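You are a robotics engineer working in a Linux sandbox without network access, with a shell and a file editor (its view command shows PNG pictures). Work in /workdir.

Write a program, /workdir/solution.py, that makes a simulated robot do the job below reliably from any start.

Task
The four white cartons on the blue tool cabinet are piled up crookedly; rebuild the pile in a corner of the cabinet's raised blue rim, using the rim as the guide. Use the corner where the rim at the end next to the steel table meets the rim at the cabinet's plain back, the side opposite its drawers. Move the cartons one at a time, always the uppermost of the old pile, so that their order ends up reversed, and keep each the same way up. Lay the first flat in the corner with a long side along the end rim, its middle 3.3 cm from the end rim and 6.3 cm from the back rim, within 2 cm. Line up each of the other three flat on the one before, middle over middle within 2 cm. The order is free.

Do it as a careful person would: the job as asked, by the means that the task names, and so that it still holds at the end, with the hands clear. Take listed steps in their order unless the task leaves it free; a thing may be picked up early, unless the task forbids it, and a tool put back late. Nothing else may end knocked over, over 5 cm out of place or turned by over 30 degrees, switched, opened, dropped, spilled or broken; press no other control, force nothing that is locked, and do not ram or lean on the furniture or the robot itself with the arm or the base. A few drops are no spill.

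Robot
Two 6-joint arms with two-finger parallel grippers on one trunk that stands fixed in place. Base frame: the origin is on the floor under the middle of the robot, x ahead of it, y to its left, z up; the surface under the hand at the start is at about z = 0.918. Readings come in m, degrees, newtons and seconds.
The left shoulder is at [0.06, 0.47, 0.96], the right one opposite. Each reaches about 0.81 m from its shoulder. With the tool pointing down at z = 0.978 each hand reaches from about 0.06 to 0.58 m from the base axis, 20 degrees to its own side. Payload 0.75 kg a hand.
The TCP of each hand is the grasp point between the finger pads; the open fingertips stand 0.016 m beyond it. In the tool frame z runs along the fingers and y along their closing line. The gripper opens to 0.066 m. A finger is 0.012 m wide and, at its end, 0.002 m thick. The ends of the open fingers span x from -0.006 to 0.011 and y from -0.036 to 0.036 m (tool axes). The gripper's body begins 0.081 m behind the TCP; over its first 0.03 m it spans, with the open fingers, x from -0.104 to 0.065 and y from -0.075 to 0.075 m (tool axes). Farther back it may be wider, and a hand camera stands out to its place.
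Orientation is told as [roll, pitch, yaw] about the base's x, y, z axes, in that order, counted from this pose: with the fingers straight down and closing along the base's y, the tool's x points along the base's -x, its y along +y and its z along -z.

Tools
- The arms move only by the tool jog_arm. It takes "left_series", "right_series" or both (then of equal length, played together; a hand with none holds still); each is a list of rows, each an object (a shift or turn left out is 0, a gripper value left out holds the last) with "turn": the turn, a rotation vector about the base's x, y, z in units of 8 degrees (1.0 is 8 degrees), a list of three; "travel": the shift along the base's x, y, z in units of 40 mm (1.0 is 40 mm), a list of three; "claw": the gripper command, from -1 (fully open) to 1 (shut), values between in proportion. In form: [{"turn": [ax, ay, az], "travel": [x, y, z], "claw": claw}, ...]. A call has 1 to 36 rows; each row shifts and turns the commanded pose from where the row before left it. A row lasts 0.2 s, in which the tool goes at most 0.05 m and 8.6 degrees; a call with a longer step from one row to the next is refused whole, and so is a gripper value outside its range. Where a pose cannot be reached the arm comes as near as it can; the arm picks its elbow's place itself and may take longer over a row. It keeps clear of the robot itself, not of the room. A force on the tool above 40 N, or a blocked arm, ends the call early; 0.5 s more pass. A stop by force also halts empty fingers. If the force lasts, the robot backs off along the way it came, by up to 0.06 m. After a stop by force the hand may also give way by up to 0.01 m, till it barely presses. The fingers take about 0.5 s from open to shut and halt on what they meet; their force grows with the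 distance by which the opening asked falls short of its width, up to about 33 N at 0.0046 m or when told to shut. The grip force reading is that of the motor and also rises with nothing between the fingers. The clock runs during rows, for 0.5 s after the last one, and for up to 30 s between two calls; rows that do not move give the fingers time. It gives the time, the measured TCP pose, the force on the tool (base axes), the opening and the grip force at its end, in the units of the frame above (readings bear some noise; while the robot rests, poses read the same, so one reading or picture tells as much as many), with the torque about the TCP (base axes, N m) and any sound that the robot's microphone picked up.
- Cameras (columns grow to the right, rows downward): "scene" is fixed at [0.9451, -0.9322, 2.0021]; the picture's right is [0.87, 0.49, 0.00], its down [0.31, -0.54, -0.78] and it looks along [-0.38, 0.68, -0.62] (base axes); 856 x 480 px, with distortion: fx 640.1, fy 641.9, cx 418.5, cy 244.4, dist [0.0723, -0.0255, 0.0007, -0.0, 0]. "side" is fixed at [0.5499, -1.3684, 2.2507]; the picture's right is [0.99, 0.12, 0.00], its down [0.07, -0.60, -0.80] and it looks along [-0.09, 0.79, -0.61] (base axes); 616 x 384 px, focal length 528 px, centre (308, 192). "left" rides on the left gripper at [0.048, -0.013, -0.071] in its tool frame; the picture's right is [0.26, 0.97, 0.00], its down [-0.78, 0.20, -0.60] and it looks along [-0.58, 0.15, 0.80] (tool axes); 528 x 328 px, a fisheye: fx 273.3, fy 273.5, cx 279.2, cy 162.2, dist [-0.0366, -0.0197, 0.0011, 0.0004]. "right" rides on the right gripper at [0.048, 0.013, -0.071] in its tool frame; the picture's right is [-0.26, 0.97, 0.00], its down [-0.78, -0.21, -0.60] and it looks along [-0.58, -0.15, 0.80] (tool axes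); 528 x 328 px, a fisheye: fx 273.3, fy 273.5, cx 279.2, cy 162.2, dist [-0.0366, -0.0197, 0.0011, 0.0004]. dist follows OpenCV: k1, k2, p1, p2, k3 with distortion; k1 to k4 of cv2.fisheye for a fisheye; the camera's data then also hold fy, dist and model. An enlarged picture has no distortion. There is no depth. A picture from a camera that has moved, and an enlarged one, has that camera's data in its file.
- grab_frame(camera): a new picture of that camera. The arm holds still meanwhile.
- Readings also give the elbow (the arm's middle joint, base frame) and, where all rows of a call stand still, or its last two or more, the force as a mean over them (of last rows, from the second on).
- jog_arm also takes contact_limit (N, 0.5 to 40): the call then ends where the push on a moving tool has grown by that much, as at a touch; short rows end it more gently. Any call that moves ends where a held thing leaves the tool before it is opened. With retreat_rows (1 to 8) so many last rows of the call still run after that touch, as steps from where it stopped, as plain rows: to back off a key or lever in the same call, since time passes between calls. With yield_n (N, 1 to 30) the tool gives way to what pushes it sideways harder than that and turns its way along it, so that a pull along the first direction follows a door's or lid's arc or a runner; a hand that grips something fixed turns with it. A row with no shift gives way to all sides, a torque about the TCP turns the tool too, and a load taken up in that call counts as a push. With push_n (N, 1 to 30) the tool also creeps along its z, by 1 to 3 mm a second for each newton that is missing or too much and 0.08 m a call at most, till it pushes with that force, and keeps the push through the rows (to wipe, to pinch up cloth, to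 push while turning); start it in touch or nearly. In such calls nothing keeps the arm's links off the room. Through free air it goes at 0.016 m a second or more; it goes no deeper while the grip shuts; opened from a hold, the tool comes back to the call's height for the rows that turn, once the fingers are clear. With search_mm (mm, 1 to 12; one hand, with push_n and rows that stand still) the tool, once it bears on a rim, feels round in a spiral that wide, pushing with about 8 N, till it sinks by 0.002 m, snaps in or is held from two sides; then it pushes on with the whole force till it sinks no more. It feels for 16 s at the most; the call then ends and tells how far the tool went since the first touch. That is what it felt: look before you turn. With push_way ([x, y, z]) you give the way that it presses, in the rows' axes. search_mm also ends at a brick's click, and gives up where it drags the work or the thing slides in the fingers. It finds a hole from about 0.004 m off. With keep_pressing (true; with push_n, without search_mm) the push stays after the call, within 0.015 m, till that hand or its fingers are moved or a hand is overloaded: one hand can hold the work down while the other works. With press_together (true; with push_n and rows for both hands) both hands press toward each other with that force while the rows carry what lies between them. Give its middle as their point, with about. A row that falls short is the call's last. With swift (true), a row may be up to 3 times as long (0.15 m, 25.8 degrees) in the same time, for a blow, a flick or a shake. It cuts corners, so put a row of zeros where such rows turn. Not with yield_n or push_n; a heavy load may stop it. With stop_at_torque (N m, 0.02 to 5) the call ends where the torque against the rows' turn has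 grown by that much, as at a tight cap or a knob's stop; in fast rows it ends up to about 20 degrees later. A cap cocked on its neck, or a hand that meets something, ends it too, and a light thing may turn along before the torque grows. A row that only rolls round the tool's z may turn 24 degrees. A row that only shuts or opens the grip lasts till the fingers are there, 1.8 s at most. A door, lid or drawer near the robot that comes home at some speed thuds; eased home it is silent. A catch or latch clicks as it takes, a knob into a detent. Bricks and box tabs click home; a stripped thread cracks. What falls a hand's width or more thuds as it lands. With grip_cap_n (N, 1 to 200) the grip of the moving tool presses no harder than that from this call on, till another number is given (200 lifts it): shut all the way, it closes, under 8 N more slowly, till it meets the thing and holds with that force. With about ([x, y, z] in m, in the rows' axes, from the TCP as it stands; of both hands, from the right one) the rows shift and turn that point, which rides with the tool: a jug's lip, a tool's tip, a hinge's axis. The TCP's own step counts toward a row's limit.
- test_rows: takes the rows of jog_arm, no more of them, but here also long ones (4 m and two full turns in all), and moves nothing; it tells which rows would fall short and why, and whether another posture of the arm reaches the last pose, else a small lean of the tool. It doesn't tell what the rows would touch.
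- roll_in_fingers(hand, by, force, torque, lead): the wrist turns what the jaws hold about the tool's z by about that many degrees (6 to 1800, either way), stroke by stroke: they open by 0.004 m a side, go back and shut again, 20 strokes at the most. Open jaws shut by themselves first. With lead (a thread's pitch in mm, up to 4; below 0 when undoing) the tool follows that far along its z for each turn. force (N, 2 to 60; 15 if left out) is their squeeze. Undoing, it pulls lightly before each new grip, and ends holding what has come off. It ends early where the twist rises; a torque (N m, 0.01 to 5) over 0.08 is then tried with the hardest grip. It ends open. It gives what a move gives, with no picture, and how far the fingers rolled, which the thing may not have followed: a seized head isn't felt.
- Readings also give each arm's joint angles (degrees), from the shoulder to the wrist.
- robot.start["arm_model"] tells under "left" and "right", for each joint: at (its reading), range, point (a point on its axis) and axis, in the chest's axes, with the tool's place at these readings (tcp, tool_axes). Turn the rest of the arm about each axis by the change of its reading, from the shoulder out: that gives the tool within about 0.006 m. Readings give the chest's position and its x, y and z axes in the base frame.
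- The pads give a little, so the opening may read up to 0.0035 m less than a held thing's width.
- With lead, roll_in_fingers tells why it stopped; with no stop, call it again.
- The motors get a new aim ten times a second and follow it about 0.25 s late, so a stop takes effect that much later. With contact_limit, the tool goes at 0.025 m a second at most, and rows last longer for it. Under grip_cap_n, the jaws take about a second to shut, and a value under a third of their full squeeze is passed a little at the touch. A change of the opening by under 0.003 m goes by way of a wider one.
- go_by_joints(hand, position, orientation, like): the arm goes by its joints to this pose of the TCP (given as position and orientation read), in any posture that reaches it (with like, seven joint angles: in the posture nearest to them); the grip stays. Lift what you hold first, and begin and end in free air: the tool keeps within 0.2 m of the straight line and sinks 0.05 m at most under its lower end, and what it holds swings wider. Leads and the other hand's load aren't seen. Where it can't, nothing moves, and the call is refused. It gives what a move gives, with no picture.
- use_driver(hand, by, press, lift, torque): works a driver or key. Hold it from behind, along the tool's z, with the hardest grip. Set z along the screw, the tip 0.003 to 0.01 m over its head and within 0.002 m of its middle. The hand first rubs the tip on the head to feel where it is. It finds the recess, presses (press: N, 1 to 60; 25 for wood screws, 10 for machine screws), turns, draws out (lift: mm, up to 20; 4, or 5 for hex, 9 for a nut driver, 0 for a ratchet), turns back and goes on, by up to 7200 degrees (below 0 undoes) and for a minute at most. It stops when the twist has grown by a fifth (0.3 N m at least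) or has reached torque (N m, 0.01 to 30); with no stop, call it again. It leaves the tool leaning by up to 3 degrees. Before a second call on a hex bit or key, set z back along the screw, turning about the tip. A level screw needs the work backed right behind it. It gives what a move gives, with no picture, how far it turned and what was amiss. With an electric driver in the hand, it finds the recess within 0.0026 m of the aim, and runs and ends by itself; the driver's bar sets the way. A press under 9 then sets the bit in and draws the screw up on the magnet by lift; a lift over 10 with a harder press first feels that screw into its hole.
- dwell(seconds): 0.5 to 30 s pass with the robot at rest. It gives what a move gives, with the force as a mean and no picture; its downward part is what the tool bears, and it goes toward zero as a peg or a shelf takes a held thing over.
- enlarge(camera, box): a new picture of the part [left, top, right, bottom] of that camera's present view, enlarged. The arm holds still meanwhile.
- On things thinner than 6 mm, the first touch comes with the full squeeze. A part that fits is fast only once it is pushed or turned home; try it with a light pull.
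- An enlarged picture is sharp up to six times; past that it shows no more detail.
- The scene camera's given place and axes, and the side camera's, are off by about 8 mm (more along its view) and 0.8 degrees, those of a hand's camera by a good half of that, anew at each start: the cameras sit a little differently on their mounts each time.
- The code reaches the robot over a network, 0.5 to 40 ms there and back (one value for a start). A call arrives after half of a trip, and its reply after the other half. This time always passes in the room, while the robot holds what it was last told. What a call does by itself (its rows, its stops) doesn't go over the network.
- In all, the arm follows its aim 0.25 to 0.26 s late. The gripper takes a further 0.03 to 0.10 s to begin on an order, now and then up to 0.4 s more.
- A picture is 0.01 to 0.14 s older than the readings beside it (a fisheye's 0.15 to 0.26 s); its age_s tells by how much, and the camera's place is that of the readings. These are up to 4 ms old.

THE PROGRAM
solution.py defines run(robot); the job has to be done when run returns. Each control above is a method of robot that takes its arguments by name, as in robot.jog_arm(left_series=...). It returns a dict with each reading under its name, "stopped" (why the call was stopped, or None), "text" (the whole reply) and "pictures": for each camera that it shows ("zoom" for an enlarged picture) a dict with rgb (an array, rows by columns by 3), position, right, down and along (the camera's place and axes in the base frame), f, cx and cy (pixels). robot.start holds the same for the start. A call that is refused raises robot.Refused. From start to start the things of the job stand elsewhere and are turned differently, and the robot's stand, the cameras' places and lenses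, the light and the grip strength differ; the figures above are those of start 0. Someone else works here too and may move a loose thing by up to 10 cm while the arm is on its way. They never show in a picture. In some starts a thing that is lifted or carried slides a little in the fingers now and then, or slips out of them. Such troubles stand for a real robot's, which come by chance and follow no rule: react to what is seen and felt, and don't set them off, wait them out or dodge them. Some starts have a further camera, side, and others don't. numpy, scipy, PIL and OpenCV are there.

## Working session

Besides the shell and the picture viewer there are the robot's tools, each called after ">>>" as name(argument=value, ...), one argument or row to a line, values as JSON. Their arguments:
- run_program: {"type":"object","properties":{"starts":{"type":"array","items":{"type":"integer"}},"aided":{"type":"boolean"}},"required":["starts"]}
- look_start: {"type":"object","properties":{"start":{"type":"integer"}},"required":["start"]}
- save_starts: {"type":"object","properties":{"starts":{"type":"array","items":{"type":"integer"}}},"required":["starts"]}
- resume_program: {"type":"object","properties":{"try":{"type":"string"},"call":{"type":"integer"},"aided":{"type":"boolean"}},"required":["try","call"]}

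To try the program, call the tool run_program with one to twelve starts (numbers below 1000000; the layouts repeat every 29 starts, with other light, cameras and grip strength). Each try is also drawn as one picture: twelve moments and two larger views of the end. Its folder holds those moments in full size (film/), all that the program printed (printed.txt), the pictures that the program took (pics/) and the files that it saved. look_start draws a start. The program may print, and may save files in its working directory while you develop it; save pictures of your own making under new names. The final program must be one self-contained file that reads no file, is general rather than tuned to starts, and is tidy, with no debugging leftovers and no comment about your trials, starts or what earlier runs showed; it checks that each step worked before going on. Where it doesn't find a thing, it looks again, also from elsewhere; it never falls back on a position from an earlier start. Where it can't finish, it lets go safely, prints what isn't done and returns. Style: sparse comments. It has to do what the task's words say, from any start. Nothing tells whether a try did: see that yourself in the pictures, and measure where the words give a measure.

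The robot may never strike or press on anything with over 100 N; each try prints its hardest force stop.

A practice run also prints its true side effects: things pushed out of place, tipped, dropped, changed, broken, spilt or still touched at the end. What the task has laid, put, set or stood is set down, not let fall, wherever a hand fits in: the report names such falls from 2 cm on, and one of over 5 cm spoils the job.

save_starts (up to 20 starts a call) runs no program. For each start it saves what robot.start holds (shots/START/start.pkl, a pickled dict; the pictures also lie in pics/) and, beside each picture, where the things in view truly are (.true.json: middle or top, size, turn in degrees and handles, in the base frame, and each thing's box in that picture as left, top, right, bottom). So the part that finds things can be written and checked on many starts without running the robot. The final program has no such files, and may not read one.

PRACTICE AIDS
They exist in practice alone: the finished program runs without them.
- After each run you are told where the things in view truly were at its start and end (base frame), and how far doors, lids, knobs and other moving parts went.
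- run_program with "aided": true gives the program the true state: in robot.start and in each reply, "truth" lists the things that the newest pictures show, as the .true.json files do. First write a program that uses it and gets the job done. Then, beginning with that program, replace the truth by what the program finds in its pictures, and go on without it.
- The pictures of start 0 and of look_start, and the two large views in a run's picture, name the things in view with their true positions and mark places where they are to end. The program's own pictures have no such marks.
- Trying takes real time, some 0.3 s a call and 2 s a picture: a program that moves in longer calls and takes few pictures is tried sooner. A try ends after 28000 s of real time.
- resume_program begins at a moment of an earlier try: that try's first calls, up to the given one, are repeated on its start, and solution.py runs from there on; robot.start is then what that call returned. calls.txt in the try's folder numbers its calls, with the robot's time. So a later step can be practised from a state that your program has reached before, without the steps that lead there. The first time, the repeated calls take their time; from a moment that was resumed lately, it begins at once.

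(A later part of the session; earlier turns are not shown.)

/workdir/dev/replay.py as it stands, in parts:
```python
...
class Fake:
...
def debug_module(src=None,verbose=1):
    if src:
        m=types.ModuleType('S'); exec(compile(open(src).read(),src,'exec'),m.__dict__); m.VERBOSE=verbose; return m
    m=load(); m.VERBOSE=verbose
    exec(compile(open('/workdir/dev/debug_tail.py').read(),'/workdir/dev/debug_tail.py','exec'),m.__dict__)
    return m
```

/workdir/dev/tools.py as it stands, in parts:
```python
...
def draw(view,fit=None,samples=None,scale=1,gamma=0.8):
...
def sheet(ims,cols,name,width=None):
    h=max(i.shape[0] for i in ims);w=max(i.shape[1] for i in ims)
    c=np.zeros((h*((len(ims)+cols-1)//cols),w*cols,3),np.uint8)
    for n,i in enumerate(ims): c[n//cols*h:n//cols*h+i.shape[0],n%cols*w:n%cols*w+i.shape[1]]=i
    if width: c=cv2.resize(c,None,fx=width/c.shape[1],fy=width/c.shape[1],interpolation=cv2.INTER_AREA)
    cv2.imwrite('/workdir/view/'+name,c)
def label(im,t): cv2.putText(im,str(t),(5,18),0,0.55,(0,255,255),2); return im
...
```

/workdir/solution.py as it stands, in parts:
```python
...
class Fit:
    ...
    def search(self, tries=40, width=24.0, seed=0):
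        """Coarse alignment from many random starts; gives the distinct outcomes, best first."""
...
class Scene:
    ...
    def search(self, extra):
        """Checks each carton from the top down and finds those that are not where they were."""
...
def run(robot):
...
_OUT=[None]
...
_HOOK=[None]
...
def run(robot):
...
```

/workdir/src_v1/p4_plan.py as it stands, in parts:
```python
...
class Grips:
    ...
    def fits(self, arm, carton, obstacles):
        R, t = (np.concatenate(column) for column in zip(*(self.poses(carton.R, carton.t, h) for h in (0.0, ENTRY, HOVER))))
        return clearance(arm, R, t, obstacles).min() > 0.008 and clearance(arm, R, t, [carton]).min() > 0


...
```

```bash
cd /workdir; grep -v "centred" runs/011_start21/dbg.txt | cut -c1-230 | awk -F'[][ ]+' '$2>=84 && $2<=135'; ls runs/011_start21/pics | grep png | tr '\n' ' '
```

```text
[ 84 119.7]    follow left by 3 -1 -11 miss 1.6 -0.5 1.6 rot -0.3 -0.2 0.3 bend 66 n 1
[ 85 121.8]    follow left by 5 -1 -17 miss -1.2 1.4 -0.4 rot 0.3 0.1 0.0 bend 66 n 1
[ 87 122.9] watch 0.1s 59/20 0/0 0/0 100/101 0/0  err -20.4 -5.1 -0.5 r -1.0 1.1 4.1  vs truth -23.8 -3.3 -0.0 yaw 2.6 tilt 0.0/0
[ 88 124.4]    follow left by -1 -2 0 miss 0.7 1.1 -0.4 rot -0.2 0.2 0.1 bend 66 n 1
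[ 89 125.9] claw 1.0 gap 0.0587
[ 90 128.0]    follow left by 0 0 30 miss 0.8 -1.6 -7.3 rot 0.2 0.7 -0.2 bend 62 n 1
[ 92 129.1] watch_load 0.2s 100/33 0/0 0/0 100/102 0/0  err -18.8 -5.0 2.3 r -0.3 -0.2 3.9  vs truth -22.1 -2.9 2.9 yaw 2.2 tilt 1.8/0
[ 93 133.3]    follow left by -181 -155 44 miss 0.7 -0.9 2.7 rot 0.8 -1.0 0.0 bend 40 n 3
[ 96 134.3] watch_load 0.6s 55/7 0/0 0/0 99/102 0/0 | 99/84 98/43 82/94 31/52 0/0  err -21.2 -3.9 -6.7 r -1.3 0.0 3.7  vs truth -24.0 -2.4 -5.2 yaw 2.2 tilt 1.3/1
[ 97 136.6]    follow left by 2 -2 -12 miss -0.7 -1.0 -1.5 rot 0.1 -0.1 -0.1 bend 39 n 1
[ 99 137.7] watch_load 0.2s 27/12 0/0 0/0 99/102 40/5  err -22.6 -3.9 -8.3 r -1.1 0.5 4.1  vs truth -25.2 -3.0 -7.0 yaw 3.2 tilt 0.5/2
[100 140.0]    follow left by 0 0 -13 miss -0.2 0.7 -3.5 rot 0.3 0.2 -0.0 bend 42 n 1
[101 141.6]    follow left by 0 0 -4 miss -0.0 -0.5 3.0 rot -0.2 -0.2 0.1 bend 43 n 1
[102 142.9] claw -1.0 gap 0.0661
[103 145.6]    follow left by -18 -0 61 miss 1.2 -0.5 2.1 rot -0.3 -0.2 0.1 bend 29 n 3
[106 146.7] TROUBLE a carton is not where it was
[106 146.7] watch FAIL 1.1s 30/57 0/0 0/0 95/70 79/69 | 99/92 98/42 83/60 51/92 0/0  err -22.4 -4.2 -8.2 r -1.0 0.4 4.0  vs truth -25.4 -2.8 -0.0 yaw 2.3 tilt 0.0/0
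[107 150.1]    follow left by -9 24 50 miss 0.0 -2.5 0.6 rot -0.1 0.0 -0.3 bend 25 n 1
[108 154.1]    follow left by -182 371 46 miss 2.1 4.1 15.6 rot -1.6 -0.6 0.4 bend 87 n 1
[109 154.1] confirm 0.3s 94/330 97/25 74/53 57/93 20/95  vs truth -19.2 1.8 -0.0 yaw 0.1 tilt 0.0/0
[109 154.1] confirm 0.1s 94/330 97/26 95/54 57/93 20/95  vs truth 2.2 0.6 -0.0 yaw -0.1 tilt 0.0/0
[109 154.1] confirm 0.1s 94/328 100/26 95/54 57/93 22/95  vs truth 2.3 0.6 0.0 yaw -0.0 tilt 0.0/0
[109 154.1] confirm 0.1s 94/329 100/26 95/54 57/93 44/94  vs truth -40.7 -3.7 -0.0 yaw 1.0 tilt 0.0/0
[110 154.1] search 42.3s 0/0 0/0 0/0 0/0 0/0  vs truth 0.1 1.5 -0.0 yaw -0.2 tilt 0.0/0
[110 154.1]   cab 0.504 0.276 0.890 -0.2
[110 154.1]    0.345 -0.025 0.910 179.8 U  vs truth 2.3 0.6 0.0 yaw -0.0 tilt 0.0/0
[110 154.1]    0.349 -0.022 0.950 0.8 U  vs truth 2.2 0.6 -0.0 yaw -0.1 tilt 0.0/0
[110 154.1]    0.349 -0.018 0.990 -2.1 U  vs truth -19.2 1.8 -0.0 yaw 0.1 tilt 0.0/0
[110 154.1]    0.542 0.137 0.910 -0.3 U  vs truth 0.1 1.5 -0.0 yaw -0.2 tilt 0.0/0
[110 154.1] PLAN 0.3s #2 right grip 25/0/0/21 from 0.349 -0.018 0.990 -2 U to 0.346 -0.022 0.990 -0 U direct
[111 188.7]    follow right by 65 195 16 miss -0.4 -2.0 -4.3 rot -0.4 0.1 -0.2 bend 95 n 1
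[113 189.7] calibrate right 0.91/125 1.2 0.5 -1.2 0.0 -0.2 -0.5
[113 189.7] place_tool 0.4s 99/88 72/19 94/53 47/85 86/29  err 4.5 -17.7 -1.7 r -2.4 3.8 -1.4  vs truth 0.1 1.5 -0.0 yaw -0.2 tilt 0.0/0
[113 189.7] PLAN 0.3s #2 right grip 25/0/0/21 from 0.349 -0.018 0.990 -2 U to 0.346 -0.022 0.990 -0 U direct
[114 193.8]    follow right by 133 175 -107 miss 0.2 -0.9 -11.0 rot -1.2 0.2 0.1 bend 41 n 1
[116 194.8] watch 0.2s 96/26 0/0 66/3 99/117 99/30  err 1.2 -13.3 1.2 r -1.3 4.0 -2.1  vs truth -2.7 0.2 -0.0 yaw -0.4 tilt 0.0/0
[117 197.1]    follow right by 25 -7 -17 miss -0.6 1.2 3.0 rot 0.3 0.0 0.1 bend 44 n 1
[119 198.2] watch 0.1s 98/26 0/0 0/0 94/96 99/42  err 2.3 -14.0 0.8 r -1.2 4.1 -2.2  vs truth -1.8 0.1 -0.0 yaw -0.4 tilt 0.0/0
[120 199.7]    follow right by 2 -1 0 miss -0.4 -0.0 -0.3 rot 0.0 -0.0 0.1 bend 44 n 1
[121 201.4]    follow right by 2 -0 -8 miss 0.7 -0.2 2.6 rot 0.0 -0.0 -0.2 bend 45 n 1
[122 203.6]    follow right by 3 -0 -15 miss -2.4 2.2 11.5 rot 1.8 -1.0 0.0 bend 48 n 1
[123 205.0]    follow right by 4 -3 0 miss -2.7 1.7 -0.2 rot 0.0 0.2 0.5 bend 48 n 1
[124 207.6]    follow right by 6 -0 -26 miss 3.5 -4.1 -11.5 rot -1.6 0.6 -0.4 bend 52 n 1
[126 208.6] watch 0.2s 75/4 0/0 50/2 98/105 99/24  err 0.6 -13.0 1.0 r -1.3 4.0 -3.3  vs truth -4.1 1.2 -0.0 yaw -0.7 tilt 0.0/0
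[127 210.4] claw 1.0 gap 0.0585
[128 212.5]    follow right by 0 0 30 miss 0.4 -1.9 -2.0 rot -0.4 0.3 -0.3 bend 47 n 1
[130 213.6] watch_load 0.2s 0/0 0/0 0/0 83/102 98/48  err 2.4 -12.8 4.3 r -1.8 4.7 -2.5  vs truth -2.9 4.5 5.1 yaw -2.2 tilt 2.2/0
[131 215.6]    follow right by -24 2 -3 miss 1.1 0.9 -7.4 rot -0.6 0.4 -0.2 bend 56 n 1
[134 216.6] watch_load 0.5s 0/0 0/0 0/0 78/99 93/17 | 99/85 98/45 85/92 76/51 97/131  err 4.7 -17.2 1.4 r -1.7 3.9 -1.8  vs truth -1.5 1.0 2.8 yaw -0.4 tilt 0.5/1
[135 218.7]    follow right by -2 3 -6 miss -0.8 -1.4 2.7 rot 0.1 -0.2 -0.0 bend 56 n 1
000_left.png 000_right.png 000_scene.png 004_scene.png 005_zoom.png 010_left.png 013_left.png 017_left.png 023_left.png 028_left.png 032_left.png 033_zoom.png 038_left.png 039_zoom.png 049_left.png 050_zoom.png 054_left.png 057_left.png 067_left.png 072_left.png 076_left.png 077_zoom.png 080_left.png 088_left.png 089_zoom.png 092_left.png 096_left.png 099_left.png 106_left.png 112_left.png 116_left.png 117_zoom.png 120_left.png 127_left.png 128_zoom.png 132_zoom.png 133_zoom.png 137_right.png 141_right.png 144_right.png 152_right.png 156_right.png 159_right.png 160_zoom.png 164_right.png 170_right.png 171_zoom.png 176_left.png 179_left.png 185_left.png 189_left.png 192_left.png 193_zoom.png 197_left.png 203_left.png 204_zoom.png 208_zoom.png 
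```

```bash
cd /workdir; grep -v "centred\|follow" runs/011_start21/dbg.txt | cut -c1-230 | awk -F'[][ ]+' '$2<=88'; cat > /tmp/a.py <<'E'
from dev.tools import *
d='runs/011_start21/pics/'
sheet([label(cv2.imread(d+f+'.png'),f) for f in ('092_left','096_left','099_left','106_left','112_left','116_left')],3,'a.png')
E
./py /tmp/a.py
```

```text
[  4   6.1] survey 7.2s 98/198 91/58 74/26 68/46 34/37 | 99/216 90/202 92/98 55/161 32/99  vs truth -39.5 -4.7 -0.0 yaw 0.8 tilt 0.0/0
[  4   6.1]   cab 0.504 0.276 0.890 -0.2
[  4   6.1]    0.548 0.138 1.030 174.6 U  vs truth 1.5 1.8 -0.0 yaw -0.2 tilt 0.0/0
[  4   6.1]    0.539 0.143 0.990 15.5 U  vs truth 2.1 2.0 -0.0 yaw -0.3 tilt 0.0/0
[  4   6.1]    0.502 0.130 0.950 2.4 U  vs truth -45.8 -5.8 -0.0 yaw 20.5 tilt 0.0/0
[  4   6.1]    0.502 0.131 0.910 0.6 U  vs truth -39.5 -4.7 -0.0 yaw 0.8 tilt 0.0/0
[  4   6.1] PLAN 0.1s #0 left grip 35/0/0/15 from 0.548 0.138 1.030 175 U to 0.345 -0.021 0.910 180 U direct
[  7  18.1] calibrate left 0.99/135 -2.2 2.3 3.9 -0.3 -0.3 -0.1
[  7  18.1] place_tool 0.3s 100/59 91/81 80/63 14/23 34/13  err 4.7 0.2 3.9 r -1.7 1.4 0.5  vs truth -39.5 -4.7 -0.0 yaw 0.8 tilt 0.0/0
[  7  18.1] PLAN 0.1s #0 left grip 35/0/0/15 from 0.548 0.138 1.030 175 U to 0.345 -0.021 0.910 180 U direct
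[ 10  22.9] watch 0.2s 100/61 99/80 46/4 0/0 0/0  err 4.3 -0.3 -0.6 r -1.6 1.4 0.7  vs truth 1.1 1.1 -0.0 yaw -0.5 tilt 0.0/0
[ 13  25.8] watch 0.1s 99/56 100/90 0/0 0/0 0/0  err 4.6 -0.7 -0.8 r -1.6 1.5 0.8  vs truth 0.9 0.8 -0.0 yaw -0.4 tilt 0.0/0
[ 18  32.8] watch 0.2s 100/37 99/103 0/0 0/0 0/0  err 4.2 -0.6 -0.9 r -1.7 1.5 0.9  vs truth 0.6 0.9 -0.0 yaw -0.3 tilt 0.0/0
[ 19  34.5] claw 1.0 gap 0.0587
[ 22  37.6] watch_load 0.2s 99/30 99/101 0/0 0/0 0/0  err 3.5 -0.8 -1.2 r -1.6 1.4 0.6  vs truth 0.3 0.8 0.1 yaw -0.3 tilt 0.5/1
[ 26  43.9] watch_load 0.5s 64/29 99/100 94/21 58/15 23/18 | 100/46 0/13 0/0 0/0 0/0  err 4.1 1.1 -1.5 r -0.9 1.7 1.4  vs truth 0.4 1.6 -1.1 yaw 0.1 tilt 2.1/2
[ 31  48.7] watch_load 0.4s 95/29 99/102 94/24 56/16 32/13 | 99/48 100/20 0/0 0/0 0/0  err 4.7 1.7 -0.6 r -1.1 1.7 1.4  vs truth 1.8 2.2 0.7 yaw -0.2 tilt 0.5/0
[ 36  58.0] claw -1.0 gap 0.0661
[ 40  61.6] watch 0.4s 95/88 99/72 98/26 52/18 12/27 | 100/29 100/8 0/0 0/0 0/0  err 4.4 0.6 -0.7 r -0.9 1.7 1.3  vs truth 1.5 0.7 -0.0 yaw -0.0 tilt 0.0/0
[ 40  61.6] PLAN 0.2s #1 left grip 35/0/0/21 from 0.539 0.142 0.990 15 U to 0.345 -0.022 0.950 -0 U direct
[ 43  66.8] watch 0.1s 100/58 0/0 86/72 39/6 0/0  err 2.1 1.6 -1.2 r -1.7 1.2 0.6  vs truth -0.7 2.9 -0.0 yaw -0.5 tilt 0.0/0
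[ 46  70.1] watch 0.1s 100/49 0/0 88/93 72/7 0/0  err 2.8 2.3 -1.5 r -1.6 1.3 0.6  vs truth -0.6 3.2 -0.0 yaw -0.6 tilt 0.0/0
[ 54  81.0] watch 0.2s 100/29 0/0 98/112 0/0 0/0  err 3.6 1.6 -1.7 r -1.7 1.3 0.6  vs truth 0.1 2.6 0.0 yaw -0.7 tilt 0.0/0
[ 55  82.8] claw 1.0 gap 0.0584
[ 58  86.1] watch_load 0.2s 100/36 0/0 97/107 0/0 0/0  err 2.5 0.4 -2.1 r -1.6 1.2 0.7  vs truth -0.9 2.0 0.3 yaw -0.6 tilt 0.2/0
[ 62  91.3] watch_load 0.4s 100/4 0/0 98/107 59/10 31/8 | 100/65 100/49 43/25 0/0 0/0  err 1.2 -0.9 -4.1 r -1.2 0.1 0.1  vs truth -1.7 -0.0 -2.6 yaw -1.4 tilt 2.2/1
[ 65  94.4] watch_load 0.2s 70/7 0/0 97/106 65/13 15/7  err 0.0 -3.1 -4.2 r -1.3 -0.4 -0.2  vs truth -2.7 -2.2 -2.6 yaw -1.4 tilt 0.6/2
[ 68  99.9] claw -1.0 gap 0.0657
[ 72 103.7] watch 0.4s 95/60 0/0 100/69 28/32 18/59 | 100/76 97/46 91/48 0/0 0/0  err 3.5 0.3 -1.5 r -0.9 1.8 0.8  vs truth -0.9 0.8 -0.0 yaw -0.1 tilt 0.0/0
[ 72 103.7] PLAN 0.1s #2 left grip 35/0/0/21 from 0.502 0.131 0.950 2 U to 0.345 -0.021 0.990 -0 U direct
[ 75 108.0] watch 0.3s 86/45 0/0 0/0 67/142 36/13  err -19.0 -1.4 -10.1 r -1.6 -1.9 1.6  vs truth -25.8 -4.0 -0.0 yaw 4.8 tilt 0.0/0
[ 78 111.9] watch 0.1s 94/50 0/0 0/0 71/104 0/0  err -21.5 -6.1 -2.1 r -0.7 -1.4 3.1  vs truth -24.3 -3.4 -0.0 yaw 3.5 tilt 0.0/0
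[ 81 114.6] watch 0.1s 96/52 0/0 0/0 78/95 0/0  err -21.4 -6.2 -0.5 r -0.5 -1.2 3.7  vs truth -23.5 -3.1 -0.0 yaw 3.4 tilt 0.0/0
[ 87 122.9] watch 0.1s 59/20 0/0 0/0 100/101 0/0  err -20.4 -5.1 -0.5 r -1.0 1.1 4.1  vs truth -23.8 -3.3 -0.0 yaw 2.6 tilt 0.0/0
```

View /workdir/view/a.png

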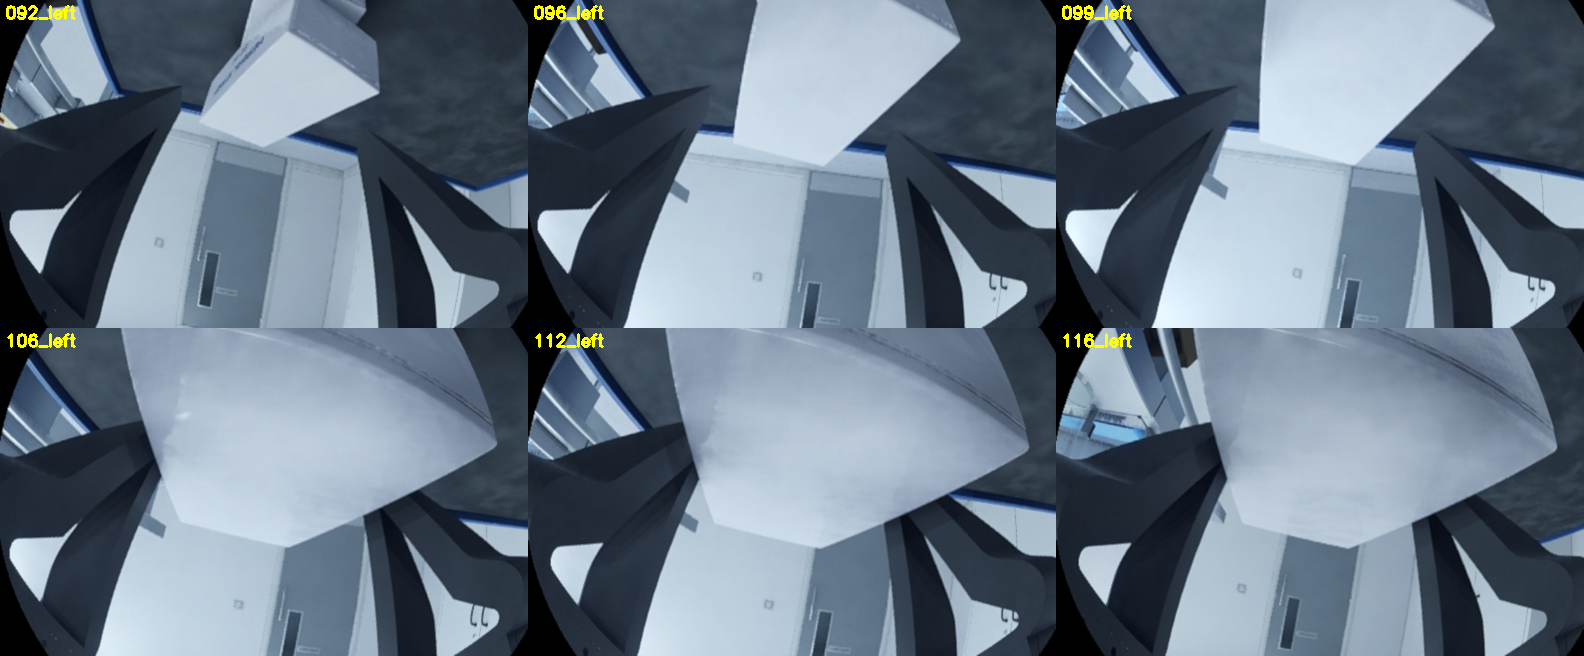

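```bash
cd /workdir; cat > dev/t_stats.py <<'E'
import sys,glob,re,numpy as np
rows={}
for pat in sys.argv[1:]:
  for f in sorted(glob.glob(f'/workdir/runs/{pat}*/dbg.txt')):
    idx=None
    for l in open(f):
        m=re.search(r'PLAN \S+ #(\d)',l)
        if m: idx=int(m[1])
        m=re.match(r'\[ *(\d+) .*\] (watch|watch_load) (FAIL )?\S+s (.*?)  err.*vs truth (\S+) (\S+) (\S+) yaw (\S+)',l)
        if m and idx is not None:
            views=[[tuple(map(int,x.split('/'))) for x in v.split()] for v in m[4].split('|')]
            if len(views[0])<5: continue
            e=np.hypot(float(m[5]),float(m[6]))
            cl=[v[idx+1] for v in views[1:] if v[idx+1][1]>=20]
            rows.setdefault(m[2]+('+' if len(views)>1 else ''),[]).append((e,views[0][idx+1][0],views[0][0][0] if views[0][0][1]>=20 else 100,max([c[0] for c in cl],default=100),f.split('/')[-2],m[1],m[3]))
for k,r in rows.items():
    g=np.array([x[:4] for x in r if x[0]<7]); print(k,len(r),'err pct',np.percentile(g[:,0],[50,90,99]).round(1))
    for i,n in ((1,'hand'),(2,'rim'),(3,'close')): print('   ',n,np.percentile(g[:,i],[0,2,10,50]).round())
    print('    bad',[(round(x[0]),)+x[1:] for x in r if x[0]>=7])
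E
./py dev/t_stats.py 011
cat > /tmp/a.py <<'E'
from dev.replay import *
S=debug_module('/workdir/runs/011_start21/solution.py')
def hook(name,sc,fits):
    if name=='survey':
        f=fits[-1]; vs=[]
        for s,_ in f.matches:
            if s.view not in vs: vs.append(s.view)
        sheet([draw(vs[-1],f,scale=1)],1,'a.png'); raise Diverged
S._HOOK[0]=hook
try: S.run(Fake('011_start21'))
except Diverged: pass
E
./py /tmp/a.py
```

```text
watch 125 err pct [1.7 3.2 5.3]
    hand [64. 77. 93. 99.]
    rim [ 83.  89.  94. 100.]
    close [100. 100. 100. 100.]
    bad [(26, 67, 86, 100, '011_start21', '75', None), (25, 71, 94, 100, '011_start21', '78', None), (24, 78, 96, 100, '011_start21', '81', None), (24, 100, 59, 100, '011_start21', '87', None), (97, 18, 99, 100, '011_start4', '121', 'FAIL '), (8, 99, 100, 100, '011_start6', '123', None), (8, 98, 99, 100, '011_start6', '128', None), (8, 99, 99, 100, '011_start6', '145', None), (9, 100, 100, 100, '011_start6', '148', None), (8, 99, 100, 100, '011_start6', '154', None)]
watch_load 71 err pct [2.3 4.5 6.5]
    hand [64. 67. 86. 98.]
    rim [ 86.  86.  95. 100.]
    close [100. 100. 100. 100.]
    bad [(22, 100, 100, 100, '011_start21', '92', None), (25, 99, 100, 100, '011_start21', '99', None), (9, 98, 100, 100, '011_start24', '100', None), (7, 96, 73, 100, '011_start24', '170', None), (9, 99, 100, 100, '011_start6', '132', None), (9, 100, 99, 100, '011_start6', '158', None), (9, 100, 100, 100, '011_start6', '166', None)]
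watch_load+ 45 err pct [1.3 3.7 4.7]
    hand [73. 77. 86. 98.]
    rim [ 42.  44.  86. 100.]
    close [43. 66. 76. 94.]
    bad [(24, 99, 100, 31, '011_start21', '96', None), (8, 99, 100, 90, '011_start6', '163', None)]
watch+ 37 err pct [0.8 1.9 3.4]
    hand [86. 91. 97. 99.]
    rim [64. 78. 92. 99.]
    close [77. 79. 82. 97.]
    bad [(26, 95, 30, 51, '011_start21', '106', 'FAIL ')]
[  4   6.1] survey 6.7s 98/198 91/58 74/26 68/46 34/37 | 99/216 90/202 92/98 55/161 32/99  vs truth -39.5 -4.7 -0.0 yaw 0.8 tilt 0.0/0
[  4   6.1]   cab 0.504 0.276 0.890 -0.2
[  4   6.1]    0.548 0.138 1.030 174.6 U  vs truth 1.5 1.8 -0.0 yaw -0.2 tilt 0.0/0
[  4   6.1]    0.539 0.143 0.990 15.5 U  vs truth 2.1 2.0 -0.0 yaw -0.3 tilt 0.0/0
[  4   6.1]    0.502 0.130 0.950 2.4 U  vs truth -45.8 -5.8 -0.0 yaw 20.5 tilt 0.0/0
[  4   6.1]    0.502 0.131 0.910 0.6 U  vs truth -39.5 -4.7 -0.0 yaw 0.8 tilt 0.0/0
```

View /workdir/view/a.png

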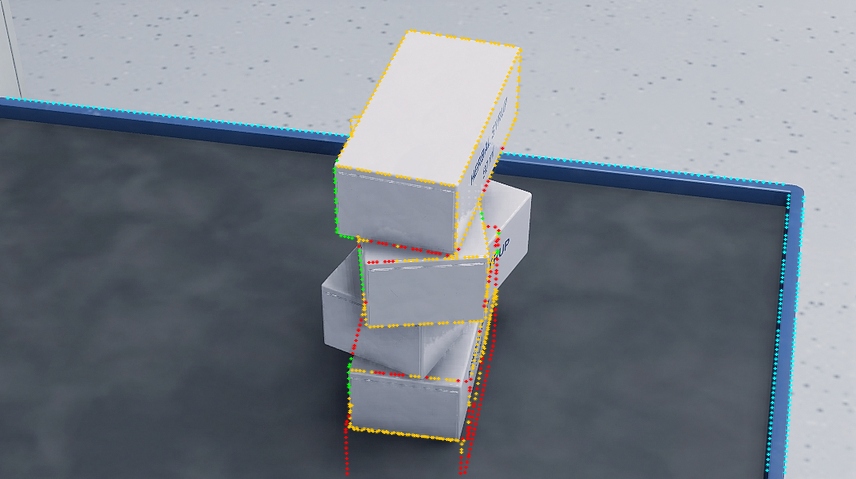

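```bash
cd /workdir; cat > /tmp/a.py <<'E'
from dev.replay import *
import cProfile,pstats,time
S=debug_module('/workdir/runs/011_start2/solution.py')
og=S.guess_carton
def g(views,cab,others,lie,floor,spots,step,count):
    t=time.time(); r=og(views,cab,others,lie,floor,spots,step,count); print('guess',len(spots),'%.1f'%(time.time()-t)); return r
S.guess_carton=g
oe=S.carton_edges; seen=set()
def e(view,R,c,*a):
    if c.ndim==2 and len(c) not in seen: seen.add(len(c)); print('  centres',len(c),end=' ')
    return oe(view,R,c,*a)
S.carton_edges=e
S._OUT[0]=open('/dev/null','w')
pr=cProfile.Profile(); pr.enable()
try: S.run(Fake('011_start2'))
except Diverged as e: print(e)
pr.disable(); pstats.Stats(pr).sort_stats('tottime').print_stats(12)
E
./py /tmp/a.py 2>&1 | cut -c1-150 | tail -50
```

```text
  centres 1874 guess 5169 4.7
  centres 53 guess 137 0.2
  centres 35 guess 137 0.1
  centres 19 guess 137 0.1
Looking again, since a carton is not where it was.
  centres 525 guess 5169 1.7
  centres 661 guess 5169 2.2
  centres 1049 guess 5169 3.5
  centres 660 guess 5169 2.8
  centres 688 guess 5169 2.9
  centres 687 guess 5169 2.9
  centres 784 guess 5169 3.3
  centres 1000 guess 5169 3.7
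  centres 1074 guess 5169 4.1
  centres 908 guess 5169 3.4
  centres 1077 guess 5169 4.4
  centres 1114 guess 5169 4.6
  centres 96 guess 137 0.3
  centres 87 guess 137 0.3
  centres 76 guess 137 0.3
Done: the four cartons are piled in the corner.
         4215177 function calls (4158694 primitive calls) in 65.376 seconds

   Ordered by: internal time
   List reduced from 856 to 12 due to restriction <12>

   ncalls  tottime  percall  cumtime  percall filename:lineno(function)
   247057   33.879    0.000   33.879    0.000 {method 'reduce' of 'numpy.ufunc' objects}
    52159    8.663    0.000   41.015    0.001 /workdir/runs/011_start2/solution.py:100(blocks)
   129547    4.171    0.000    4.367    0.000 /workdir/runs/011_start2/solution.py:80(to_local)
     2240    3.661    0.002    3.661    0.002 {distanceTransform}
    17073    2.158    0.000    3.793    0.000 /workdir/runs/011_start2/solution.py:183(project)
    19338    1.134    0.000    5.361    0.000 /workdir/runs/011_start2/solution.py:227(edge_maps)
     2794    0.922    0.000    8.124    0.003 /workdir/runs/011_start2/solution.py:302(carton_edges)
    19338    0.806    0.000    6.636    0.000 /workdir/runs/011_start2/solution.py:246(edge_distance)
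     2724    0.667    0.000    0.667    0.000 {built-in method scipy.ndimage._nd_image.geometric_transform}
      251    0.658    0.003    9.556    0.038 /workdir/runs/011_start2/solution.py:369(search)
      293    0.456    0.002    0.456    0.002 {method 'decode' of 'ImagingDecoder' objects}
      528    0.441    0.001   38.478    0.073 /workdir/runs/011_start2/solution.py:454(edge_match)
```

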